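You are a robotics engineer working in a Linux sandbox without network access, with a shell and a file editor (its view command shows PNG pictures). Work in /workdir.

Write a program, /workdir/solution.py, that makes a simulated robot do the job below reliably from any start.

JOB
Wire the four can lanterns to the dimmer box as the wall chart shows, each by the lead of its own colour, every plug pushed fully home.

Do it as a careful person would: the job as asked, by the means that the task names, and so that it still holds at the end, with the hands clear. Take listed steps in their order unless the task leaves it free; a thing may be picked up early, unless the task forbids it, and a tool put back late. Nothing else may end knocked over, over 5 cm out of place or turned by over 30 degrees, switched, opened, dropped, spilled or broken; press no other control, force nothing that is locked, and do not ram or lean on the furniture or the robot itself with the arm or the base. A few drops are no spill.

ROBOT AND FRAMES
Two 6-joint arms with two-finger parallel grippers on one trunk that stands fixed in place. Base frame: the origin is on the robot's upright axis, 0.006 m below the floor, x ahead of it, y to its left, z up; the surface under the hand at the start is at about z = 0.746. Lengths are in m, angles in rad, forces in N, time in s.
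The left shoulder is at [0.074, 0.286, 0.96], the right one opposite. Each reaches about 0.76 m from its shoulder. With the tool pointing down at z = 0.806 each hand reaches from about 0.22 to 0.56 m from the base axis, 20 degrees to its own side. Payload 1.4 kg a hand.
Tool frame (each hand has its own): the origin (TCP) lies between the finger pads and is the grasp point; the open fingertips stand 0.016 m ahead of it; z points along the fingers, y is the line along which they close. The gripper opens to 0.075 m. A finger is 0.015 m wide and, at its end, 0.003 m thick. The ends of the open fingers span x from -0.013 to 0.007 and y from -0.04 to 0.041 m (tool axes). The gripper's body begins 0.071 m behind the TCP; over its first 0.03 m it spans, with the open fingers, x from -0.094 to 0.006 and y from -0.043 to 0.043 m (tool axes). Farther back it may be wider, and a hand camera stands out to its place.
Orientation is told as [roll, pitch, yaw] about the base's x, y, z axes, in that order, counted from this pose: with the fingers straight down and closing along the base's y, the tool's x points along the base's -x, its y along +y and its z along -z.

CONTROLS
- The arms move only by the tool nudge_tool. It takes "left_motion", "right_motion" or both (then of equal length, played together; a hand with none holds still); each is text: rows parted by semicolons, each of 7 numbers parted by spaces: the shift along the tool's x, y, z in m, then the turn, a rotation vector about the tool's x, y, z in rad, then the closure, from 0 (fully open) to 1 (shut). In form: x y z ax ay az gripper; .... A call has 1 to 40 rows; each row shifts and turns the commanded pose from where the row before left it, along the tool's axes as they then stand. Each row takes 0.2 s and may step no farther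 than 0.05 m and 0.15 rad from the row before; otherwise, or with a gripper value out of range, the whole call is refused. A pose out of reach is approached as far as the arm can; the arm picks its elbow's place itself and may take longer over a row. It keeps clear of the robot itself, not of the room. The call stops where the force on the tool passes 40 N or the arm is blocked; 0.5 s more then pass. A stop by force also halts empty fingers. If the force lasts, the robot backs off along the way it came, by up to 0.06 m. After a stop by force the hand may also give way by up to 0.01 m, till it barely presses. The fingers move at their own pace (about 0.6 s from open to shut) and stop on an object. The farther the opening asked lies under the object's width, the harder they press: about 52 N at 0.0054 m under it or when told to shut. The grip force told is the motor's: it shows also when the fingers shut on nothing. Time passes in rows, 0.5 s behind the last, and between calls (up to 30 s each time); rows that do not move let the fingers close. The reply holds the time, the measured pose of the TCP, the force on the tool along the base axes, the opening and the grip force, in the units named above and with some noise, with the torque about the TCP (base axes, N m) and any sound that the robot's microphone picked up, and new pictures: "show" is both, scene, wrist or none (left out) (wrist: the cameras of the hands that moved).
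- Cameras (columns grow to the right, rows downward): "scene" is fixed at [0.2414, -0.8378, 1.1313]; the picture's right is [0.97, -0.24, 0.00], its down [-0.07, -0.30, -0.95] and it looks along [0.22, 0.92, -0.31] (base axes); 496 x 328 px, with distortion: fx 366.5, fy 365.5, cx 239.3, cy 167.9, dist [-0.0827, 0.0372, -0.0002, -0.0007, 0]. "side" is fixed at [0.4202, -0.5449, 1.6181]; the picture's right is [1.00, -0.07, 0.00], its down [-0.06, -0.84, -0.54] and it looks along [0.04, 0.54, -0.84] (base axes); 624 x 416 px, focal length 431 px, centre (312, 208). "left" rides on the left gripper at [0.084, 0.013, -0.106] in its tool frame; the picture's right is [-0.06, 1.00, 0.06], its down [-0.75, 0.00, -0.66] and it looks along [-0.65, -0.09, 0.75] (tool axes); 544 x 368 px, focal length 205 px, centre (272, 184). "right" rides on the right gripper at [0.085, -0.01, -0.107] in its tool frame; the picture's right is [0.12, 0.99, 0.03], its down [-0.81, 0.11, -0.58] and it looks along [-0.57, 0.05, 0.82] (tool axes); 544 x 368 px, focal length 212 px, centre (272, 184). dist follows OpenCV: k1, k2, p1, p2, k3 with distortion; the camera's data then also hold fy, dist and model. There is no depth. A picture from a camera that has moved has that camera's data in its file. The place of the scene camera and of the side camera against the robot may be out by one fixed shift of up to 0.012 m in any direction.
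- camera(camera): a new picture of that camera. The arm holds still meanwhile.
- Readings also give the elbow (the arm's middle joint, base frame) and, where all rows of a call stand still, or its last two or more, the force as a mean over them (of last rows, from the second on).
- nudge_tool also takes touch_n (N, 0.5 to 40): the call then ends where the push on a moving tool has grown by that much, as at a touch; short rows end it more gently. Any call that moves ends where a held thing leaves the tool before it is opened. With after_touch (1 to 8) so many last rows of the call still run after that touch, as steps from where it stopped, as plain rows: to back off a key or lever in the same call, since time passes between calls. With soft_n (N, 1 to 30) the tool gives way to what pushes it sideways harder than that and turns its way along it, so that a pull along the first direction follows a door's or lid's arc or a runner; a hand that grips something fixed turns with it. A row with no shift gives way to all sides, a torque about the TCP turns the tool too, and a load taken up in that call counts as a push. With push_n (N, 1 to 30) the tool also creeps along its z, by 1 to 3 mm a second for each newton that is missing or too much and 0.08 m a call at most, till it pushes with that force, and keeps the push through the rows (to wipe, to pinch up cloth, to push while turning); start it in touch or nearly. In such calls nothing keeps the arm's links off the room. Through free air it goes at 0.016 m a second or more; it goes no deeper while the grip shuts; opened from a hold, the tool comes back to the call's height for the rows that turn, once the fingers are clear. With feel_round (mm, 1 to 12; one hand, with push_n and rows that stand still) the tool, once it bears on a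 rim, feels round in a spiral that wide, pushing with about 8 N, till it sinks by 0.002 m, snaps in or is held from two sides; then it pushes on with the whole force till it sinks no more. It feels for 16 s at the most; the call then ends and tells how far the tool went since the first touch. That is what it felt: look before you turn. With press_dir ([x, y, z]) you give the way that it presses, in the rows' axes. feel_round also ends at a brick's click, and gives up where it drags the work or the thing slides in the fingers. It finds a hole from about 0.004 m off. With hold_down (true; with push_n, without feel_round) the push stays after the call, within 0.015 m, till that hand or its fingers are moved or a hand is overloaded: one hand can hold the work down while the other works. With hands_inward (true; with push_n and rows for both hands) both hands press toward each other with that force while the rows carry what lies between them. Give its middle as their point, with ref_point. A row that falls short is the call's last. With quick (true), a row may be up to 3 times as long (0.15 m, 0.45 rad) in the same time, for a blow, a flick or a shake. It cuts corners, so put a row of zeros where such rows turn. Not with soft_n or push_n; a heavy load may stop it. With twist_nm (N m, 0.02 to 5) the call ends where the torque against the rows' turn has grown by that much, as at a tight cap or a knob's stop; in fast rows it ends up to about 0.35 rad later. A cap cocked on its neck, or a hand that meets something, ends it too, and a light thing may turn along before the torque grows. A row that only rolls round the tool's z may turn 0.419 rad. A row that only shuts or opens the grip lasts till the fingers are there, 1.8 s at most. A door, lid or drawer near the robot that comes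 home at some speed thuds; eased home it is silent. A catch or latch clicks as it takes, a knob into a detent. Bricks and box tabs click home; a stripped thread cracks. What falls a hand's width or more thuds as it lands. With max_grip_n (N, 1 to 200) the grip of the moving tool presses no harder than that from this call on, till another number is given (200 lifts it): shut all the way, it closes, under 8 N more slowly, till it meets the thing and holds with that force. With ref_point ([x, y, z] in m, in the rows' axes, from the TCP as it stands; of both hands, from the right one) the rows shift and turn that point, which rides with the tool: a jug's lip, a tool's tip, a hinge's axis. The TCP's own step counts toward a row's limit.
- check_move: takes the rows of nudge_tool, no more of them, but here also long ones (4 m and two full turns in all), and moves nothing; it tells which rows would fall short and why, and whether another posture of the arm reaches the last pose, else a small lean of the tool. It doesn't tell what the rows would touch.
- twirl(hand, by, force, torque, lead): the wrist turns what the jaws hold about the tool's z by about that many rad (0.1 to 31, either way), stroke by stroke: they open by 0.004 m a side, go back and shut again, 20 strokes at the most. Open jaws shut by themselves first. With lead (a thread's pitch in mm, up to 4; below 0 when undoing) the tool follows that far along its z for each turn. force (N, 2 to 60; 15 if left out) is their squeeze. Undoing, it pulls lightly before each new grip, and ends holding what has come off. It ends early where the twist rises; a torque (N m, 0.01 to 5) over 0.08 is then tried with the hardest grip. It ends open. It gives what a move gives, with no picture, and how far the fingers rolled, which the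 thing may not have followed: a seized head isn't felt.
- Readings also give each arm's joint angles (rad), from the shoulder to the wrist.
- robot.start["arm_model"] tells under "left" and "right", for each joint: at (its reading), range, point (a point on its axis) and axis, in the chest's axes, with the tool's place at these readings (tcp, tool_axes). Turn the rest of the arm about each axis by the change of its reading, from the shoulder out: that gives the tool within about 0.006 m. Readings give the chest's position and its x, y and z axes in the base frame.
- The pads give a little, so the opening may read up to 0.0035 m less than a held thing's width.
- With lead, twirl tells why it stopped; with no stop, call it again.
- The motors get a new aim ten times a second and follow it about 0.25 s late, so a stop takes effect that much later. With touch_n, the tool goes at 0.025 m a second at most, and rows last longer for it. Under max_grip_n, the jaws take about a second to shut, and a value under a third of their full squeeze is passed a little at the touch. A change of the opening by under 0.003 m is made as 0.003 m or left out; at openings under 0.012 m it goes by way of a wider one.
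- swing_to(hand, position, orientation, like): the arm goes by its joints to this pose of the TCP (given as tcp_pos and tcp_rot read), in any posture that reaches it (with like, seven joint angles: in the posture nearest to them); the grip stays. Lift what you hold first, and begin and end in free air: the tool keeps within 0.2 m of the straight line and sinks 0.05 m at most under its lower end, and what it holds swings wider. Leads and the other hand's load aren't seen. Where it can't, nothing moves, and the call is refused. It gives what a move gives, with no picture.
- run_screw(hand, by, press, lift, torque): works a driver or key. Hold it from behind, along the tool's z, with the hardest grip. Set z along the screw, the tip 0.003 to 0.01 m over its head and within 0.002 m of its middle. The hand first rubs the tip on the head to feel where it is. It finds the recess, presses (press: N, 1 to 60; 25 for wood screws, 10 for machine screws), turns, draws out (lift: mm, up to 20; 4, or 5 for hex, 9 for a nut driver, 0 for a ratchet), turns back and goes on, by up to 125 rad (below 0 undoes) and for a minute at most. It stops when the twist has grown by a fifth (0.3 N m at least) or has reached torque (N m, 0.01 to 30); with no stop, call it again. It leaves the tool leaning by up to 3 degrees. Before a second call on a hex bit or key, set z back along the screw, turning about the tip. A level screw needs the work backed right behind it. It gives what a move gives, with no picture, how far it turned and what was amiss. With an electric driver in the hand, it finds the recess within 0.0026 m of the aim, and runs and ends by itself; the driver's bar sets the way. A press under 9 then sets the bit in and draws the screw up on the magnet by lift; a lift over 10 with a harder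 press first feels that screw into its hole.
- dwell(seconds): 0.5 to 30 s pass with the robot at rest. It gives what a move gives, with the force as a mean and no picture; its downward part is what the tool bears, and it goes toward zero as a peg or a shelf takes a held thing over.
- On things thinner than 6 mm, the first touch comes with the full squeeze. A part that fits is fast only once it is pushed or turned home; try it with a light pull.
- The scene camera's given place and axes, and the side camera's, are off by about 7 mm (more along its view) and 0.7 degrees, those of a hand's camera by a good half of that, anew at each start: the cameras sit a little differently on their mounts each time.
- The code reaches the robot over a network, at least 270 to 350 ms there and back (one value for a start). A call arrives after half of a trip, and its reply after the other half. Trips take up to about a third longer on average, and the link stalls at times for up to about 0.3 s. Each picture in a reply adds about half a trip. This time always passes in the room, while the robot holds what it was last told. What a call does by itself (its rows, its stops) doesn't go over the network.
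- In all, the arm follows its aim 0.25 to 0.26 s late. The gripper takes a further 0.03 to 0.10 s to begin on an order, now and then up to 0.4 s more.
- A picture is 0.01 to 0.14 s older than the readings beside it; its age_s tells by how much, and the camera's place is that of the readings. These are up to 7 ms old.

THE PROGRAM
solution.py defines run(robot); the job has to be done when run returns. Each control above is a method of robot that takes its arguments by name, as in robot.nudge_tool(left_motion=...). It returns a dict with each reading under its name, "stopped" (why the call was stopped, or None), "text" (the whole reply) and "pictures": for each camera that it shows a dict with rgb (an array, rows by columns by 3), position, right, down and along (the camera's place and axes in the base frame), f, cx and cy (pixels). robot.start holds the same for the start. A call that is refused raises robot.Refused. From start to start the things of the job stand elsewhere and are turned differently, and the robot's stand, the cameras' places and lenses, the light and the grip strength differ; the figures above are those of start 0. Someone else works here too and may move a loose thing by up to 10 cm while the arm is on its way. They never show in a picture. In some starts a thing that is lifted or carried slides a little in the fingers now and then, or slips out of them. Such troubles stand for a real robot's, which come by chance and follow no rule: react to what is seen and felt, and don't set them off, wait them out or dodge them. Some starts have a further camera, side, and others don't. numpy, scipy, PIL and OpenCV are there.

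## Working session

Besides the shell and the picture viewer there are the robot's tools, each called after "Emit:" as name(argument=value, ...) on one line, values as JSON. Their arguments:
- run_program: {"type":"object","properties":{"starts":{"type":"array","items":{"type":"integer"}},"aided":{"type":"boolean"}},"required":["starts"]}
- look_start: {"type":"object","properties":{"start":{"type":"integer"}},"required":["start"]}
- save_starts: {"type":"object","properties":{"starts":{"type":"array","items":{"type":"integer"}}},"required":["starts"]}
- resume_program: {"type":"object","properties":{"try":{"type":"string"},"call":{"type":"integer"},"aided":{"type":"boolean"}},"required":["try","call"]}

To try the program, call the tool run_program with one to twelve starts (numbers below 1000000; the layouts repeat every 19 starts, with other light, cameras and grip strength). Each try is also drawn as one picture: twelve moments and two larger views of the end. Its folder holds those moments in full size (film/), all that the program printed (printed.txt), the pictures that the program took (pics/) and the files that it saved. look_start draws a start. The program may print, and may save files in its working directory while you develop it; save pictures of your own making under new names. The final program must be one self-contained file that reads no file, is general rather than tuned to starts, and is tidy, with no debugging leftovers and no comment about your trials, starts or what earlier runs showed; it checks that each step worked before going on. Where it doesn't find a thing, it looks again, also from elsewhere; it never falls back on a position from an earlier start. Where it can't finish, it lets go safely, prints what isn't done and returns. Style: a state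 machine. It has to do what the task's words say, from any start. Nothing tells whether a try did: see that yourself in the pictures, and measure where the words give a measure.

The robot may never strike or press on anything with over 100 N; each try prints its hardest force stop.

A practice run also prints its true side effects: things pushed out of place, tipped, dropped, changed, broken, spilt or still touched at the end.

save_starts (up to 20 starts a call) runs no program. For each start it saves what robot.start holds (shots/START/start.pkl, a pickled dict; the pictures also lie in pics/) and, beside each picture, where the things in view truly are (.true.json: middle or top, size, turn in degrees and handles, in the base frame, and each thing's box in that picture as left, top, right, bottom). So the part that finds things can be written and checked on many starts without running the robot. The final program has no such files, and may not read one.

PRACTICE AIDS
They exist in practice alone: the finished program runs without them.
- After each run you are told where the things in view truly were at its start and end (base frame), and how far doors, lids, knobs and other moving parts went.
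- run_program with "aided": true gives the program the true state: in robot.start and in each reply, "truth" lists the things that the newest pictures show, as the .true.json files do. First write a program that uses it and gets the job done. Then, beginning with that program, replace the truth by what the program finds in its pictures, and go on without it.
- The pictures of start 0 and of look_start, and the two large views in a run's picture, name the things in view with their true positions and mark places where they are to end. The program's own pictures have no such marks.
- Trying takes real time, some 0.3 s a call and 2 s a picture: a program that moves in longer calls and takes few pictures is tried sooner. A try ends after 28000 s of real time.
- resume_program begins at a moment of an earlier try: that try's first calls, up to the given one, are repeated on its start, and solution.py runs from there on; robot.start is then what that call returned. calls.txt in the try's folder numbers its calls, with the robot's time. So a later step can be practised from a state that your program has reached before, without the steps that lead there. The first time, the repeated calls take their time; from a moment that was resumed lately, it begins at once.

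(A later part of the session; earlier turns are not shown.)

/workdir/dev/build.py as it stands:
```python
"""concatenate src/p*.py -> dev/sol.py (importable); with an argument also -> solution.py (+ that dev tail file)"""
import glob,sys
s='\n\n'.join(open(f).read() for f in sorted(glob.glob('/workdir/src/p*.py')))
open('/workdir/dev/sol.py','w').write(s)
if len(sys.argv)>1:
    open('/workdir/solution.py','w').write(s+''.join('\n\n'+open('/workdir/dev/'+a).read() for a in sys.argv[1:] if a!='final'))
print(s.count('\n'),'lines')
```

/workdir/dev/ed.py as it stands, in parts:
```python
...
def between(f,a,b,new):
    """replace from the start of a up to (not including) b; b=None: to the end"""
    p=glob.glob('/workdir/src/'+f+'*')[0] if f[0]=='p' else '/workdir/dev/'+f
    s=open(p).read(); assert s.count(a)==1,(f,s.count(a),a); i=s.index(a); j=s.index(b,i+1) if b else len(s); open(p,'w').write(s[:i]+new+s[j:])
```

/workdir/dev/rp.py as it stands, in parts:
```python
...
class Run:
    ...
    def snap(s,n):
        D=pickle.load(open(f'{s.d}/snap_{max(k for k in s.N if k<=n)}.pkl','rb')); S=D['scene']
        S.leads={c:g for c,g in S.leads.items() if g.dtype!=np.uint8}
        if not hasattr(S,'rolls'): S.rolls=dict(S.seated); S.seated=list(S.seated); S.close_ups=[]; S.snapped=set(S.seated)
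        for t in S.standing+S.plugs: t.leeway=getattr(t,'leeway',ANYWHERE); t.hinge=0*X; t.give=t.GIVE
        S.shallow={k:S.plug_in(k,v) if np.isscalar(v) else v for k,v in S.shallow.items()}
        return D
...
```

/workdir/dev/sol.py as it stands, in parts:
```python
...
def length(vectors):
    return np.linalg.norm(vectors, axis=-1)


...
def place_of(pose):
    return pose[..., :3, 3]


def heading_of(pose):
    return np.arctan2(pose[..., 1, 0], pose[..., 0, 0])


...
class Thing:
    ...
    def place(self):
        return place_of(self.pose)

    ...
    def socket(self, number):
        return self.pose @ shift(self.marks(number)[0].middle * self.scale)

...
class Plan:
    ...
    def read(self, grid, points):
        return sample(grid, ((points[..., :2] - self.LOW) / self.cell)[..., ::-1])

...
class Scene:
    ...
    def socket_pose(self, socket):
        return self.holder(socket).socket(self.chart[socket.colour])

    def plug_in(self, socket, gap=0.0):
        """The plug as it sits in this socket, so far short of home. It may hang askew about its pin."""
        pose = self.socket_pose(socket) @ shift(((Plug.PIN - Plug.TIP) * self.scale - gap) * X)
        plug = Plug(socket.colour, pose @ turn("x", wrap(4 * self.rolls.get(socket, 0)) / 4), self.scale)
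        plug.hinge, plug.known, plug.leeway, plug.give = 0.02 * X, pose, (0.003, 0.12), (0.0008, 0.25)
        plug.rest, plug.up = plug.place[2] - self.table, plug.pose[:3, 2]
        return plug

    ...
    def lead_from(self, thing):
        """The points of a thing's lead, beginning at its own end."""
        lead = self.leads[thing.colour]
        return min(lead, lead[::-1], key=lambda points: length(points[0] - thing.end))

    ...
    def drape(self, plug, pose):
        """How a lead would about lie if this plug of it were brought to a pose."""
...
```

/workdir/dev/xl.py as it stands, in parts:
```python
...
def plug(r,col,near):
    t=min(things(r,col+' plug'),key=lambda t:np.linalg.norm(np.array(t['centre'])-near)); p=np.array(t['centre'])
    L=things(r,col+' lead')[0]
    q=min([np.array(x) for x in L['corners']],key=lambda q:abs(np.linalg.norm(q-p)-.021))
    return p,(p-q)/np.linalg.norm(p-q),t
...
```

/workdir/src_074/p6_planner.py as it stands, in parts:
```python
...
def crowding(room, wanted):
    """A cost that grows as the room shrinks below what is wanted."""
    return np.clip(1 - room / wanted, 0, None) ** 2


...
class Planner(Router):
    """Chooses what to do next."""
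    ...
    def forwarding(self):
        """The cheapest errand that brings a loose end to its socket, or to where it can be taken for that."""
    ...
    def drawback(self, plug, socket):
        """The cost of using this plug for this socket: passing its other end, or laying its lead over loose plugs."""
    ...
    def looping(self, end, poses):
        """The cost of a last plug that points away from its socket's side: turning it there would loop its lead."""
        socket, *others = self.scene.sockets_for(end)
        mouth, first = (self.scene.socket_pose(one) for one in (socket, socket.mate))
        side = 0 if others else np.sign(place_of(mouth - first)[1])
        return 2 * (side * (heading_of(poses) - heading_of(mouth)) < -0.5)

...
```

View /workdir/view/a.png

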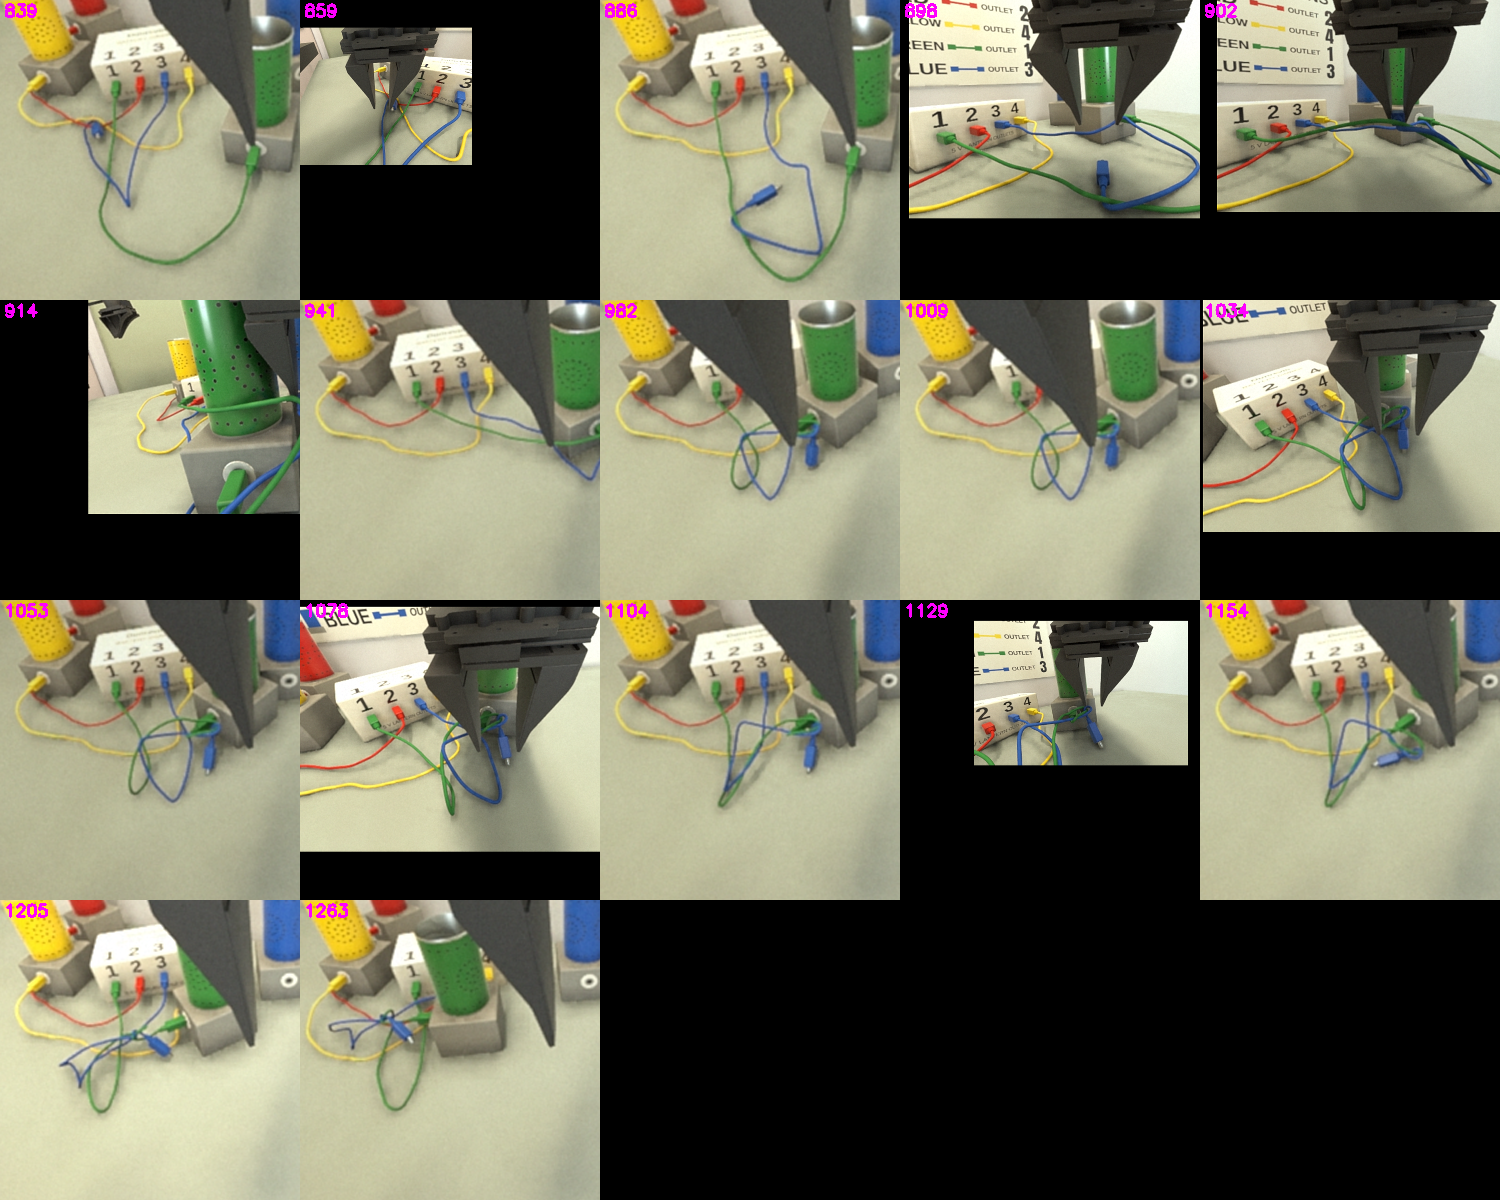

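```bash
cd /workdir/dev && python3 - <<'E'
from ed import *
between('p6_planner','    def drawback(self','    def looping(self','''    def drawback(self, plug, socket):
        """The cost of this plug for this socket: passing its other end, or its lead sweeping or burying loose plugs."""
        scene, lead = self.scene, self.scene.lead_from(plug)
        home, others = scene.plug_in(socket), [one.place[:2] for one in scene.plugs if one.colour != plug.colour]
        curve = np.vstack([home.place, scene.drape(plug, home.pose)])[:, :2]
        gaps = np.array([length(curve - place).min() for place in others])
        burying = 3.5 * crowding(gaps, 0.07).sum() + 6 * crowding(gaps, 0.033).sum()
        if socket.mate in scene.seated:
            swept = np.float32([*curve, *lead[::-1, :2]])
            return burying + sum(cv2.pointPolygonTest(swept, place, False) > 0 for place in others)
        onward = place_of(scene.socket_pose(socket.mate) - scene.socket_pose(socket))
        return burying + 3.5 * ((lead[-1] - lead[0]) @ onward < 0)

''')
E
python3 build.py; sed -n '/def drawback/,/def plugging/p' ../src/p6_planner.py
cat > t_chg.py <<'E'
from rp import *
import sys,re
from multiprocessing import Pool
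def one(a):
    r,n=a.split(); R=Run(r[:4]+'start'+r[4:]); D=R.snap(int(n)); S=D['scene']; P=Planner(S); P.failures=D['planner']['failures']; P.used=D['planner']['used']
    old=re.search(rf' => {n} (.*?) lean',open(R.d+'/out.txt').read()).group(1); e=P.forwarding(); th=e.thing
    to=e.socket.colour[0]+'LB'[e.socket.on_box] if e.socket else f'{np.round(place_of(e.goal)[:2]*1000)} {np.degrees(heading_of(e.goal)):.0f}'
    return f'{a}: {old}  ==> '+('same' if f'-> {to} ' in old else f'{e.hand} {th} {np.round(th.place[:2]*1000)} {np.degrees(th.heading):.0f} -> {to}')+f' {e.cost:.1f}'
L="055_762 282,055_762 335,055_762 564,055_763 576,055_764 626,055_765 411,055_766 558,055_767 183,055_768 337,055_772 463,055_778 374,055_778 482,061_951 346,061_963 214,061_964 206,061_968 281,072_1150 137,072_1152 185,072_1152 390,072_1152 580,072_1153 386,072_1153 451,072_1154 206,072_1336 495".split(',')
for o in Pool(2).imap(one,L): print(o)
E
OMP_NUM_THREADS=1 timeout 550 python3 t_chg.py
```

```text
2345 lines
    def drawback(self, plug, socket):
        """The cost of this plug for this socket: passing its other end, or its lead sweeping or burying loose plugs."""
        scene, lead = self.scene, self.scene.lead_from(plug)
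        home, others = scene.plug_in(socket), [one.place[:2] for one in scene.plugs if one.colour != plug.colour]
        curve = np.vstack([home.place, scene.drape(plug, home.pose)])[:, :2]
        gaps = np.array([length(curve - place).min() for place in others])
        burying = 3.5 * crowding(gaps, 0.07).sum() + 6 * crowding(gaps, 0.033).sum()
        if socket.mate in scene.seated:
            swept = np.float32([*curve, *lead[::-1, :2]])
            return burying + sum(cv2.pointPolygonTest(swept, place, False) > 0 for place in others)
        onward = place_of(scene.socket_pose(socket.mate) - scene.socket_pose(socket))
        return burying + 3.5 * ((lead[-1] - lead[0]) @ onward < 0)

    def looping(self, end, poses):
        """The cost of a last plug that points away from its socket's side: turning it there would loop its lead."""
        socket, *others = self.scene.sockets_for(end)
        mouth, first = (self.scene.socket_pose(one) for one in (socket, socket.mate))
        side = 0 if others else np.sign(place_of(mouth - first)[1])
        return 2 * (side * (heading_of(poses) - heading_of(mouth)) < -0.5)

    def plugging(self, plug):
055_762 282: left red plug [346 235] 66 -> rL cost 2.20  ==> same 2.3
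055_762 335: right yellow plug [388 182] 86 -> yL cost 1.66  ==> left green plug [266. 434.] 150 -> gB 2.6
055_762 564: left yellow plug [471 258] 46 -> yL cost 1.38  ==> left green plug [262. 457.] 127 -> gB 1.7
055_763 576: right green plug [ 307 -321] -33 -> gL cost 0.75  ==> same 1.7
055_764 626: right red plug [513 113] 68 -> rL cost 2.12  ==> left blue plug [455. 182.] 97 -> [460. 360.] 84 2.2
055_765 411: right green plug [ 277 -228] -63 -> gL cost 1.44  ==> left blue plug [446. 277.] 96 -> [460. 400.] 85 2.0
055_766 558: right green plug [ 320 -267] -89 -> gL cost 0.46  ==> same 1.5
055_767 183: left yellow plug [ 386 -236] -86 -> yB cost 1.69  ==> same 2.7
055_768 337: right red plug [ 465 -308] -56 -> rB cost 2.79  ==> left yellow plug [425. 110.] 102 -> [360. 180.] 123 2.8
055_772 463: right blue plug [372 267] 84 -> bB cost 3.14  ==> same 3.3
055_778 374: right red plug [ 301 -393] -87 -> rL cost 1.23  ==> right blue plug [ 394. -283.] -75 -> bL 1.5
055_778 482: right blue plug [382  66] 86 -> bB cost 3.06  ==> right yellow piece [ 465. -228.] -121 -> [ 400. -140.] -83 3.6
061_951 346: left green plug [ 291 -154] -96 -> gL cost 1.00  ==> left blue plug [466. 374.] 112 -> bB 1.5
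061_963 214: right red plug [302 185] 147 -> rL cost 2.08  ==> same 2.1
061_964 206: right yellow plug [ 397 -353] -92 -> yB cost 3.40  ==> right blue piece [ 324. -208.] -74 -> [ 300. -140.] -71 3.8
061_968 281: right red plug [ 301 -393] -86 -> rL cost 1.04  ==> left green plug [ 241. -265.] -136 -> gB 1.1
072_1150 137: right blue plug [489  62] 72 -> bB cost 2.07  ==> left green plug [334. -50.] -69 -> [440. -20.] -26 2.7
072_1152 185: right yellow plug [422 194] 69 -> yL cost 2.26  ==> same 2.5
072_1152 390: left red plug [304  44] 61 -> rL cost 1.50  ==> right blue plug [ 351. -122.] -133 -> [ 460. -340.] -80 1.8
072_1152 580: right yellow plug [ 461 -359] -83 -> yB cost 2.69  ==> right blue piece [ 429. -178.] 116 -> [ 520. -400.] 107 4.0
072_1153 386: left green plug [304 -86] -30 -> gL cost 3.19  ==> same 4.9
072_1153 451: right green plug [360 263] 90 -> gB cost 3.49  ==> right red plug [405.  52.] 177 -> [240. -60.] -90 5.8
072_1154 206: right yellow plug [ 398 -355] -90 -> yB cost 2.91  ==> same 3.7
072_1336 495: right green plug [ 319 -269] -90 -> gL cost 0.46  ==> same 1.5
```

```bash
cd /workdir && cmp solution.py final_074.py && echo "solution.py = final_074" ; diff -r src src_074; awk 'length>120 {print FILENAME": "FNR}' src/*.py
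```

```text
solution.py = final_074
diff -r src/p6_planner.py src_074/p6_planner.py
226c226
<         """The cost of this plug for this socket: passing its other end, or its lead sweeping or burying loose plugs."""
---
>         """The cost of using this plug for this socket: passing its other end, or laying its lead over loose plugs."""
228,234d227
<         home, others = scene.plug_in(socket), [one.place[:2] for one in scene.plugs if one.colour != plug.colour]
<         curve = np.vstack([home.place, scene.drape(plug, home.pose)])[:, :2]
<         gaps = np.array([length(curve - place).min() for place in others])
<         burying = 3.5 * crowding(gaps, 0.07).sum() + 6 * crowding(gaps, 0.033).sum()
<         if socket.mate in scene.seated:
<             swept = np.float32([*curve, *lead[::-1, :2]])
<             return burying + sum(cv2.pointPolygonTest(swept, place, False) > 0 for place in others)
236c229,233
<         return burying + 3.5 * ((lead[-1] - lead[0]) @ onward < 0)
---
>         crossed = len(scene.sockets_for(plug)) == 2 and (lead[-1] - lead[0]) @ onward < 0
>         home = scene.plug_in(socket)
>         curve = np.vstack([home.place, scene.drape(plug, home.pose)])
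>         gaps = [length((curve - one.place)[:, :2]).min() for one in scene.plugs if one.colour != plug.colour]
>         return 3.5 * crossed + 3.5 * crowding(np.array(gaps), 0.07).sum()
```

```bash
cd /workdir && python3 dev/build.py log.py
```

```text
2345 lines
```

Emit:
run_program(starts=[1722,1728,1714,1723,1724,1713,1712,1711,1715,1716,1710,1720], aided=true)

```text
start 1722: the program ran to its end; ended at 2222 s after 864 calls; force stops 0; side effects: none; picture: runs/075_start1722/film.png
truly, at the start (base frame, m): green lead middle [0.221, -0.106, 0.744]; green plug middle [0.24, 0.112, 0.747], turned -99.0 degrees; green plug middle [0.23, -0.319, 0.747], turned -72.0 degrees; red lead middle [0.27, -0.166, 0.744]; red plug middle [0.304, 0.051, 0.747], turned -72.0 degrees; red plug middle [0.342, -0.373, 0.747], turned -70.0 degrees; blue lead middle [0.393, 0.09, 0.744]; blue plug middle [0.364, 0.299, 0.747], turned -67.0 degrees; blue plug middle [0.354, -0.112, 0.747], turned -75.0 degrees; yellow lead middle [0.417, -0.011, 0.745]; yellow plug middle [0.417, 0.206, 0.748], turned -111.0 degrees; yellow plug middle [0.395, -0.223, 0.747], turned -151.0 degrees; green can lantern middle [0.508, -0.263, 0.827], turned -78.0 degrees; yellow can lantern middle [0.497, 0.096, 0.827], turned -79.0 degrees; dimmer box middle [0.558, -0.101, 0.781], turned -51.0 degrees; red can lantern middle [0.642, 0.119, 0.827], turned -105.0 degrees
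truly, at the end (base frame, m): green lead middle [0.367, -0.238, 0.757]; green plug middle [0.473, -0.095, 0.78], turned 8.0 degrees; green plug middle [0.47, -0.318, 0.78], turned 160.0 degrees; red lead middle [0.452, 0.01, 0.777]; red plug middle [0.587, 0.135, 0.78], turned -96.0 degrees; red plug middle [0.496, -0.125, 0.781], turned 141.0 degrees; blue lead middle [0.561, -0.285, 0.775]; blue plug middle [0.52, -0.154, 0.781], turned -48.0 degrees; blue plug middle [0.621, -0.345, 0.783], turned 149.0 degrees; yellow lead middle [0.42, -0.142, 0.757]; yellow plug middle [0.449, 0.032, 0.781], turned -52.0 degrees; yellow plug middle [0.544, -0.184, 0.781], turned 132.0 degrees; green can lantern middle [0.526, -0.305, 0.827], turned -77.0 degrees; blue can lantern middle [0.655, -0.297, 0.829], turned -33.0 degrees
seated 8 errands 19 setbacks 0

start 1728: the program ran to its end; ended at 1717 s after 655 calls; force stops 0; side effects: none; picture: runs/075_start1728/film.png
truly, at the start (base frame, m): green lead middle [0.297, -0.048, 0.734]; green plug middle [0.327, 0.172, 0.737], turned -35.0 degrees; green plug middle [0.247, -0.247, 0.737], turned 163.0 degrees; red lead middle [0.311, -0.172, 0.734]; red plug middle [0.397, -0.015, 0.737], turned 154.0 degrees; red plug middle [0.304, -0.391, 0.737], turned -28.0 degrees; blue lead middle [0.401, -0.072, 0.734]; blue plug middle [0.377, 0.119, 0.737], turned -120.0 degrees; blue plug middle [0.396, -0.279, 0.737], turned -26.0 degrees; yellow lead middle [0.48, -0.096, 0.734]; yellow plug middle [0.539, 0.118, 0.737], turned -119.0 degrees; yellow plug middle [0.419, -0.313, 0.737], turned -52.0 degrees; dimmer box middle [0.51, -0.106, 0.77], turned -100.0 degrees; blue can lantern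 middle [0.542, -0.278, 0.812], turned -74.0 degrees; green can lantern middle [0.637, -0.151, 0.812], turned -23.0 degrees; yellow can lantern middle [0.569, 0.04, 0.812], turned -98.0 degrees
truly, at the end (base frame, m): green lead middle [0.421, -0.029, 0.752]; green plug middle [0.418, 0.114, 0.768], turned 0.0 degrees; green plug middle [0.525, -0.026, 0.768], turned 90.0 degrees; red lead middle [0.478, -0.208, 0.767]; red plug middle [0.508, -0.057, 0.768], turned -40.0 degrees; red plug middle [0.611, -0.33, 0.768], turned -93.0 degrees; blue lead middle [0.439, -0.135, 0.757]; blue plug middle [0.492, -0.087, 0.769], turned 143.0 degrees; blue plug middle [0.491, -0.291, 0.768], turned 117.0 degrees; yellow lead middle [0.414, 0.034, 0.753]; yellow plug middle [0.517, 0.047, 0.768], turned -78.0 degrees; yellow plug middle [0.475, -0.118, 0.768], turned 122.0 degrees; blue can lantern middle [0.542, -0.277, 0.812], turned -75.0 degrees; green can lantern middle [0.439, 0.163, 0.812], turned -23.0 degrees; red can lantern middle [0.664, -0.329, 0.812], turned -89.0 degrees
seated 8 errands 13 setbacks 1

start 1714: the program ran to its end; ended at 1413 s after 573 calls; force stops 0; side effects: none; picture: runs/075_start1714/film.png
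truly, at the start (base frame, m): green lead middle [0.356, -0.007, 0.745]; green plug middle [0.336, 0.206, 0.748], turned -68.0 degrees; green plug middle [0.397, -0.213, 0.748], turned -41.0 degrees; red lead middle [0.406, -0.07, 0.745]; red plug middle [0.493, 0.126, 0.748], turned -138.0 degrees; red plug middle [0.319, -0.274, 0.748], turned -87.0 degrees; blue lead middle [0.471, -0.007, 0.744]; blue plug middle [0.442, 0.221, 0.748], turned 169.0 degrees; blue plug middle [0.5, -0.234, 0.748], turned -84.0 degrees; yellow lead middle [0.486, -0.195, 0.744]; yellow plug middle [0.532, 0.029, 0.748], turned 73.0 degrees; yellow plug middle [0.442, -0.421, 0.748], turned 177.0 degrees; dimmer box middle [0.528, -0.107, 0.782], turned -100.0 degrees; blue can lantern middle [0.535, -0.443, 0.823], turned -101.0 degrees; green can lantern middle [0.602, -0.301, 0.823], turned -92.0 degrees; red can lantern middle [0.599, 0.177, 0.823], turned -96.0 degrees
truly, at the end (base frame, m): green lead middle [0.439, -0.185, 0.757]; green plug middle [0.523, -0.051, 0.779], turned 14.0 degrees; green plug middle [0.549, -0.301, 0.779], turned 179.0 degrees; red lead middle [0.458, 0.018, 0.764]; red plug middle [0.547, 0.181, 0.779], turned -39.0 degrees; red plug middle [0.516, -0.086, 0.779], turned 120.0 degrees; blue lead middle [0.415, -0.257, 0.757]; blue plug middle [0.509, -0.121, 0.779], turned -13.0 degrees; blue plug middle [0.482, -0.434, 0.779], turned 124.0 degrees; yellow lead middle [0.447, -0.062, 0.757]; yellow plug middle [0.596, 0.035, 0.779], turned 77.0 degrees; yellow plug middle [0.502, -0.156, 0.779], turned 116.0 degrees; blue can lantern middle [0.535, -0.443, 0.823], turned -100.0 degrees; green can lantern middle [0.602, -0.302, 0.823],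 turned -91.0 degrees; red can lantern middle [0.6, 0.176, 0.823], turned -95.0 degrees
seated 8 errands 11 setbacks 0

start 1723: the program ran to its end; ended at 1594 s after 602 calls; force stops 0; side effects: none; picture: runs/075_start1723/film.png
truly, at the start (base frame, m): green lead middle [0.335, 0.11, 0.746]; green plug middle [0.367, 0.317, 0.748], turned -12.0 degrees; green plug middle [0.31, -0.085, 0.748], turned -101.0 degrees; red lead middle [0.379, -0.015, 0.745]; red plug middle [0.309, 0.186, 0.748], turned -33.0 degrees; red plug middle [0.328, -0.225, 0.748], turned -99.0 degrees; blue lead middle [0.396, -0.034, 0.746]; blue plug middle [0.404, 0.187, 0.748], turned -143.0 degrees; blue plug middle [0.433, -0.246, 0.748], turned -51.0 degrees; yellow lead middle [0.399, -0.135, 0.744]; yellow plug middle [0.436, 0.092, 0.748], turned -142.0 degrees; yellow plug middle [0.363, -0.363, 0.748], turned -105.0 degrees; green can lantern middle [0.51, -0.187, 0.829], turned -116.0 degrees; yellow can lantern middle [0.555, 0.117, 0.829], turned -89.0 degrees; red can lantern middle [0.509, 0.296, 0.829], turned -33.0 degrees; blue can lantern middle [0.528, -0.387, 0.829], turned -121.0 degrees
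truly, at the end (base frame, m): green lead middle [0.442, -0.006, 0.756]; green plug middle [0.586, 0.012, 0.782], turned 70.0 degrees; green plug middle [0.458, -0.159, 0.782], turned 147.0 degrees; red lead middle [0.474, 0.088, 0.778]; red plug middle [0.478, 0.248, 0.783], turned 81.0 degrees; red plug middle [0.574, -0.024, 0.782], turned -107.0 degrees; blue lead middle [0.437, -0.175, 0.757]; blue plug middle [0.562, -0.06, 0.782], turned -80.0 degrees; blue plug middle [0.479, -0.357, 0.782], turned 77.0 degrees; yellow lead middle [0.423, -0.018, 0.758]; yellow plug middle [0.498, 0.114, 0.781], turned 9.0 degrees; yellow plug middle [0.551, -0.096, 0.782], turned 121.0 degrees; blue can lantern middle [0.528, -0.387, 0.829], turned -121.0 degrees; red can lantern middle [0.509, 0.296, 0.829], turned -33.0 degrees; green can lantern middle [0.509, -0.185, 0.829], turned -118.0 degrees
seated 8 errands 10 setbacks 0

start 1724: the program ran to its end; ended at 1193 s after 473 calls; force stops 0; side effects: none; picture: runs/075_start1724/film.png
truly, at the start (base frame, m): green lead middle [0.239, -0.019, 0.744]; green plug middle [0.257, 0.198, 0.748], turned -139.0 degrees; green plug middle [0.288, -0.228, 0.748], turned -46.0 degrees; red lead middle [0.377, -0.225, 0.744]; red plug middle [0.423, -0.001, 0.748], turned -98.0 degrees; red plug middle [0.311, -0.441, 0.748], turned -74.0 degrees; blue lead middle [0.371, -0.035, 0.744]; blue plug middle [0.321, 0.174, 0.748], turned -101.0 degrees; blue plug middle [0.34, -0.247, 0.748], turned -136.0 degrees; yellow lead middle [0.407, -0.13, 0.744]; yellow plug middle [0.419, 0.1, 0.748], turned -77.0 degrees; yellow plug middle [0.396, -0.36, 0.748], turned 108.0 degrees; red can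 lantern middle [0.474, 0.215, 0.828], turned -74.0 degrees; dimmer box middle [0.543, -0.083, 0.781], turned -48.0 degrees; yellow can lantern middle [0.551, 0.1, 0.828], turned -98.0 degrees; green can lantern middle [0.552, -0.281, 0.828], turned -120.0 degrees
truly, at the end (base frame, m): green lead middle [0.391, -0.146, 0.76]; green plug middle [0.458, -0.081, 0.781], turned 20.0 degrees; green plug middle [0.502, -0.253, 0.781], turned 109.0 degrees; red lead middle [0.393, 0.003, 0.766]; red plug middle [0.419, 0.199, 0.781], turned 106.0 degrees; red plug middle [0.483, -0.109, 0.781], turned 163.0 degrees; blue lead middle [0.419, -0.225, 0.762]; blue plug middle [0.507, -0.138, 0.781], turned 141.0 degrees; blue plug middle [0.484, -0.389, 0.781], turned -176.0 degrees; yellow lead middle [0.435, -0.061, 0.759]; yellow plug middle [0.494, 0.106, 0.781], turned 78.0 degrees; yellow plug middle [0.532, -0.166, 0.781], turned 129.0 degrees; blue can lantern middle [0.539, -0.405, 0.828], turned -106.0 degrees; red can lantern middle [0.474, 0.215, 0.828], turned -74.0 degrees; green can lantern middle [0.551, -0.281, 0.828], turned -119.0 degrees
seated 8 errands 8 setbacks 0

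start 1713: the program ran to its end; ended at 1837 s after 720 calls; force stops 0; side effects: none; picture: runs/075_start1713/film.png
truly, at the start (base frame, m): green lead middle [0.206, -0.007, 0.738]; green plug middle [0.319, 0.179, 0.742], turned -64.0 degrees; green plug middle [0.202, -0.216, 0.742], turned -108.0 degrees; red lead middle [0.326, -0.125, 0.738]; red plug middle [0.318, 0.08, 0.742], turned -58.0 degrees; red plug middle [0.226, -0.309, 0.742], turned -90.0 degrees; blue lead middle [0.357, -0.004, 0.738]; blue plug middle [0.344, 0.222, 0.742], turned -136.0 degrees; blue plug middle [0.335, -0.232, 0.742], turned 4.0 degrees; yellow lead middle [0.36, -0.12, 0.738]; yellow plug middle [0.381, 0.108, 0.742], turned 159.0 degrees; yellow plug middle [0.333, -0.347, 0.742], turned -16.0 degrees; green can lantern middle [0.455, -0.264, 0.816], turned -67.0 degrees; blue can lantern middle [0.42, -0.467, 0.816], turned -151.0 degrees; yellow can lantern middle [0.499, 0.02, 0.816], turned -92.0 degrees; red can lantern middle [0.491, 0.195, 0.816], turned -113.0 degrees
truly, at the end (base frame, m): green lead middle [0.363, -0.205, 0.751]; green plug middle [0.487, -0.08, 0.772], turned -21.0 degrees; green plug middle [0.408, -0.332, 0.773], turned 64.0 degrees; red lead middle [0.401, 0.042, 0.761]; red plug middle [0.442, 0.215, 0.773], turned -113.0 degrees; red plug middle [0.489, -0.115, 0.772], turned 174.0 degrees; blue lead middle [0.39, -0.221, 0.758]; blue plug middle [0.491, -0.149, 0.773], turned 93.0 degrees; blue plug middle [0.394, -0.421, 0.773], turned -128.0 degrees; yellow lead middle [0.378, -0.117, 0.747]; yellow plug middle [0.446, 0.021, 0.772], turned -5.0 degrees; yellow plug middle [0.493, -0.185,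 0.773], turned 104.0 degrees; blue can lantern middle [0.42, -0.467, 0.816], turned -151.0 degrees; green can lantern middle [0.457, -0.312, 0.816], turned -67.0 degrees; red can lantern middle [0.491, 0.195, 0.816], turned -113.0 degrees; dimmer box middle [0.549, -0.129, 0.773], turned -87.0 degrees
seated 8 errands 14 setbacks 0

start 1712: the program ran to its end; ended at 1605 s after 619 calls; force stops 0; side effects: none; picture: runs/075_start1712/film.png
truly, at the start (base frame, m): green lead middle [0.345, 0.243, 0.751]; green plug middle [0.276, 0.436, 0.754], turned -82.0 degrees; green plug middle [0.44, 0.046, 0.754], turned -68.0 degrees; red lead middle [0.299, 0.03, 0.752]; red plug middle [0.355, 0.238, 0.755], turned -114.0 degrees; red plug middle [0.315, -0.194, 0.754], turned -9.0 degrees; blue lead middle [0.238, 0.105, 0.751]; blue plug middle [0.269, 0.259, 0.754], turned 151.0 degrees; blue plug middle [0.346, -0.085, 0.754], turned -24.0 degrees; yellow lead middle [0.413, -0.034, 0.75]; yellow plug middle [0.387, 0.193, 0.754], turned 66.0 degrees; yellow plug middle [0.457, -0.258, 0.754], turned -106.0 degrees; yellow can lantern middle [0.489, 0.249, 0.83], turned -58.0 degrees; dimmer box middle [0.561, 0.084, 0.786], turned -120.0 degrees; red can lantern middle [0.495, 0.399, 0.83], turned -60.0 degrees; green can lantern middle [0.579, -0.096, 0.83], turned -33.0 degrees
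truly, at the end (base frame, m): green lead middle [0.452, 0.044, 0.767]; green plug middle [0.536, 0.16, 0.786], turned 63.0 degrees; green plug middle [0.535, -0.098, 0.786], turned 149.0 degrees; red lead middle [0.42, 0.206, 0.767]; red plug middle [0.447, 0.373, 0.785], turned 4.0 degrees; red plug middle [0.518, 0.129, 0.785], turned 127.0 degrees; blue lead middle [0.436, 0.004, 0.769]; blue plug middle [0.501, 0.099, 0.786], turned 58.0 degrees; blue plug middle [0.511, -0.186, 0.785], turned 99.0 degrees; yellow lead middle [0.429, 0.111, 0.763]; yellow plug middle [0.473, 0.249, 0.786], turned 120.0 degrees; yellow plug middle [0.483, 0.067, 0.786], turned -117.0 degrees; red can lantern middle [0.494, 0.4, 0.83], turned -61.0 degrees; yellow can lantern middle [0.52, 0.276, 0.83], turned -60.0 degrees; blue can lantern middle [0.547, -0.226, 0.83], turned -138.0 degrees
seated 8 errands 12 setbacks 0

start 1711: the program ran to its end; ended at 2738 s after 1053 calls; force stops 0; side effects: none; picture: runs/075_start1711/film.png
truly, at the start (base frame, m): green lead middle [0.257, 0.048, 0.751]; green plug middle [0.324, 0.247, 0.754], turned -136.0 degrees; green plug middle [0.299, -0.153, 0.754], turned -46.0 degrees; red lead middle [0.48, 0.104, 0.753]; red plug middle [0.431, 0.297, 0.754], turned -90.0 degrees; red plug middle [0.479, -0.11, 0.755], turned -100.0 degrees; blue lead middle [0.466, 0.157, 0.753]; blue plug middle [0.47, 0.371, 0.754], turned 11.0 degrees; blue plug middle [0.38, -0.045, 0.754], turned 160.0 degrees; yellow lead middle [0.449, -0.015, 0.752]; yellow plug middle [0.49, 0.21, 0.755], turned -109.0 degrees; yellow plug middle [0.428, -0.244, 0.754], turned 13.0 degrees; dimmer box middle [0.551, 0.04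, 0.787], turned -108.0 degrees; green can lantern middle [0.638, -0.092, 0.831], turned -95.0 degrees; blue can lantern middle [0.611, -0.256, 0.831], turned -126.0 degrees; yellow can lantern middle [0.55, 0.232, 0.831], turned -75.0 degrees
truly, at the end (base frame, m): green lead middle [0.488, -0.136, 0.762]; green plug middle [0.496, 0.015, 0.787], turned 122.0 degrees; green plug middle [0.583, -0.134, 0.786], turned 119.0 degrees; red lead middle [0.525, 0.062, 0.781]; red plug middle [0.63, 0.242, 0.786], turned -23.0 degrees; red plug middle [0.512, -0.016, 0.787], turned -62.0 degrees; blue lead middle [0.492, -0.084, 0.772]; blue plug middle [0.53, -0.046, 0.786], turned 79.0 degrees; blue plug middle [0.556, -0.214, 0.786], turned 29.0 degrees; yellow lead middle [0.496, 0.101, 0.78]; yellow plug middle [0.518, 0.322, 0.787], turned 141.0 degrees; yellow plug middle [0.548, -0.078, 0.787], turned -53.0 degrees; yellow can lantern middle [0.558, 0.359, 0.831], turned -48.0 degrees; blue can lantern middle [0.583, -0.262, 0.831], turned -150.0 degrees; red can lantern middle [0.666, 0.284, 0.831], turned -41.0 degrees
seated 8 errands 19 setbacks 8

start 1715: the program ran to its end; ended at 1770 s after 676 calls; force stops 1, the hardest at 40 N; side effects: none; picture: runs/075_start1715/film.png
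truly, at the start (base frame, m): green lead middle [0.233, -0.012, 0.749]; green plug middle [0.251, 0.195, 0.753], turned -71.0 degrees; green plug middle [0.263, -0.228, 0.753], turned 82.0 degrees; red lead middle [0.336, -0.114, 0.749]; red plug middle [0.292, 0.093, 0.753], turned -71.0 degrees; red plug middle [0.325, -0.324, 0.753], turned -124.0 degrees; blue lead middle [0.465, 0.033, 0.749]; blue plug middle [0.449, 0.262, 0.753], turned 95.0 degrees; blue plug middle [0.48, -0.196, 0.753], turned 89.0 degrees; yellow lead middle [0.402, -0.2, 0.749]; yellow plug middle [0.412, 0.011, 0.753], turned 177.0 degrees; yellow plug middle [0.503, -0.386, 0.753], turned 51.0 degrees; dimmer box middle [0.514, -0.042, 0.785], turned -86.0 degrees; yellow can lantern middle [0.472, 0.16, 0.831], turned -85.0 degrees; blue can lantern middle [0.521, -0.285, 0.829], turned -32.0 degrees; green can lantern middle [0.653, -0.157, 0.829], turned -146.0 degrees
truly, at the end (base frame, m): green lead middle [0.44, -0.113, 0.766]; green plug middle [0.472, 0.004, 0.784], turned -32.0 degrees; green plug middle [0.612, -0.191, 0.784], turned 157.0 degrees; red lead middle [0.438, 0.094, 0.78]; red plug middle [0.479, -0.032, 0.784], turned 137.0 degrees; blue lead middle [0.429, -0.194, 0.759]; blue plug middle [0.485, -0.066, 0.785], turned -82.0 degrees; blue plug middle [0.49, -0.33, 0.785], turned -66.0 degrees; yellow lead middle [0.38, 0.018, 0.759]; yellow plug middle [0.456, 0.157, 0.784], turned 89.0 degrees; yellow plug middle [0.492, -0.103, 0.784], turned 124.0 degrees; blue can lantern middle [0.52, -0.284, 0.829], turned -33.0 degrees; yellow can lantern middle [0.511, 0.161, 0.829], turned -86.0 degrees; red can lantern middle [0.618, 0.235, 0.829], turned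 -95.0 degrees
seated 8 errands 14 setbacks 1

start 1716: the program ran to its end; ended at 1831 s after 699 calls; force stops 0; side effects: none; picture: runs/075_start1716/film.png
truly, at the start (base frame, m): green lead middle [0.29, -0.053, 0.746]; green plug middle [0.339, 0.138, 0.75], turned -106.0 degrees; green plug middle [0.32, -0.241, 0.75], turned -69.0 degrees; red lead middle [0.388, 0.053, 0.746]; red plug middle [0.425, 0.265, 0.75], turned -137.0 degrees; red plug middle [0.355, -0.16, 0.75], turned -45.0 degrees; blue lead middle [0.432, 0.016, 0.746]; blue plug middle [0.495, 0.233, 0.75], turned 115.0 degrees; blue plug middle [0.413, -0.213, 0.75], turned 133.0 degrees; yellow lead middle [0.493, -0.074, 0.746]; yellow plug middle [0.502, 0.155, 0.75], turned -133.0 degrees; yellow plug middle [0.448, -0.28, 0.75], turned -91.0 degrees; green can lantern middle [0.565, -0.185, 0.83], turned -44.0 degrees; red can lantern middle [0.546, 0.333, 0.83], turned -103.0 degrees; blue can lantern middle [0.541, -0.346, 0.83], turned -116.0 degrees; dimmer box middle [0.636, 0.012, 0.783], turned -26.0 degrees
truly, at the end (base frame, m): green lead middle [0.491, -0.173, 0.76]; green plug middle [0.557, -0.019, 0.783], turned 28.0 degrees; green plug middle [0.62, -0.234, 0.783], turned 54.0 degrees; red lead middle [0.495, 0.101, 0.774]; red plug middle [0.51, 0.295, 0.783], turned -35.0 degrees; red plug middle [0.591, -0.036, 0.782], turned -145.0 degrees; blue lead middle [0.474, -0.181, 0.76]; blue plug middle [0.624, -0.053, 0.783], turned -22.0 degrees; blue plug middle [0.489, -0.322, 0.783], turned 114.0 degrees; yellow lead middle [0.537, 0.018, 0.756]; yellow plug middle [0.544, 0.186, 0.782], turned 90.0 degrees; yellow plug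 middle [0.658, -0.07, 0.783], turned 154.0 degrees; blue can lantern middle [0.541, -0.347, 0.83], turned -115.0 degrees; red can lantern middle [0.566, 0.304, 0.83], turned -81.0 degrees; yellow can lantern middle [0.601, 0.19, 0.83], turned -87.0 degrees
seated 8 errands 13 setbacks 0

start 1710: the program ran to its end; ended at 1478 s after 568 calls; force stops 0; side effects: none; picture: runs/075_start1710/film.png
truly, at the start (base frame, m): green lead middle [0.277, -0.073, 0.748]; green plug middle [0.262, 0.149, 0.752], turned -49.0 degrees; green plug middle [0.297, -0.294, 0.752], turned -118.0 degrees; red lead middle [0.292, 0.013, 0.75]; red plug middle [0.349, 0.225, 0.752], turned -158.0 degrees; red plug middle [0.368, -0.16, 0.752], turned 8.0 degrees; blue lead middle [0.484, 0.119, 0.748]; blue plug middle [0.502, 0.337, 0.752], turned -23.0 degrees; blue plug middle [0.438, -0.106, 0.752], turned 141.0 degrees; yellow lead middle [0.401, -0.141, 0.748]; yellow plug middle [0.326, 0.062, 0.752], turned -39.0 degrees; yellow plug middle [0.475, -0.346, 0.752], turned -41.0 degrees; red can lantern middle [0.428, 0.224, 0.832], turned -77.0 degrees; green can lantern middle [0.592, -0.215, 0.832], turned -52.0 degrees; dimmer box middle [0.538, -0.063, 0.785], turned -66.0 degrees; yellow can lantern middle [0.543, 0.134, 0.832], turned -65.0 degrees
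truly, at the end (base frame, m): green lead middle [0.409, -0.176, 0.766]; green plug middle [0.458, -0.038, 0.785], turned -30.0 degrees; green plug middle [0.548, -0.25, 0.785], turned 146.0 degrees; red lead middle [0.353, 0.034, 0.762]; red plug middle [0.393, 0.225, 0.785], turned 110.0 degrees; red plug middle [0.473, -0.071, 0.785], turned 162.0 degrees; blue lead middle [0.447, -0.176, 0.765]; blue plug middle [0.488, -0.105, 0.786], turned 157.0 degrees; blue plug middle [0.56, -0.334, 0.785], turned 83.0 degrees; yellow lead middle [0.428, -0.086, 0.764]; yellow plug middle [0.521, 0.085, 0.785], turned -39.0 degrees; yellow plug middle [0.503, -0.14, 0.785], turned 174.0 degrees; red can lantern middle [0.437, 0.259, 0.832], turned -53.0 degrees; blue can lantern middle [0.597, -0.376, 0.832], turned -139.0 degrees; green can lantern middle [0.592, -0.215, 0.832], turned -52.0 degrees; yellow can lantern middle [0.558, 0.128, 0.832], turned -41.0 degrees
seated 8 errands 11 setbacks 0

start 1720: the program ran to its end; ended at 1549 s after 615 calls; force stops 0; side effects: none; picture: runs/075_start1720/film.png
truly, at the start (base frame, m): green lead middle [0.382, 0.155, 0.738]; green plug middle [0.484, 0.36, 0.741], turned 91.0 degrees; green plug middle [0.315, -0.054, 0.741], turned -82.0 degrees; red lead middle [0.366, 0.067, 0.74]; red plug middle [0.398, 0.277, 0.742], turned -55.0 degrees; red plug middle [0.36, -0.155, 0.741], turned -1.0 degrees; blue lead middle [0.465, 0.063, 0.74]; blue plug middle [0.496, 0.283, 0.741], turned -91.0 degrees; blue plug middle [0.465, -0.148, 0.741], turned -35.0 degrees; yellow lead middle [0.424, -0.079, 0.739]; yellow plug middle [0.444, 0.144, 0.741], turned -117.0 degrees; yellow plug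 middle [0.404, -0.299, 0.741], turned -61.0 degrees; yellow can lantern middle [0.571, 0.164, 0.821], turned -102.0 degrees; dimmer box middle [0.552, 0.002, 0.775], turned -94.0 degrees; red can lantern middle [0.64, 0.27, 0.821], turned -24.0 degrees; blue can lantern middle [0.602, -0.245, 0.821], turned -47.0 degrees
truly, at the end (base frame, m): green lead middle [0.469, -0.042, 0.761]; green plug middle [0.493, 0.061, 0.774], turned -44.0 degrees; green plug middle [0.651, -0.085, 0.775], turned -77.0 degrees; red lead middle [0.429, 0.148, 0.749]; red plug middle [0.559, 0.282, 0.775], turned -53.0 degrees; red plug middle [0.491, 0.023, 0.774], turned 131.0 degrees; blue lead middle [0.477, -0.171, 0.748]; blue plug middle [0.488, -0.014, 0.774], turned 43.0 degrees; blue plug middle [0.578, -0.311, 0.774], turned -167.0 degrees; yellow lead middle [0.429, 0.039, 0.749]; yellow plug middle [0.515, 0.176, 0.774], turned -25.0 degrees; yellow plug middle [0.486, -0.052, 0.775], turned 88.0 degrees; red can lantern middle [0.605, 0.318, 0.821], turned -53.0 degrees; blue can lantern middle [0.62, -0.273, 0.821], turned -48.0 degrees; yellow can lantern middle [0.571, 0.164, 0.821], turned -102.0 degrees
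seated 8 errands 12 setbacks 1
```

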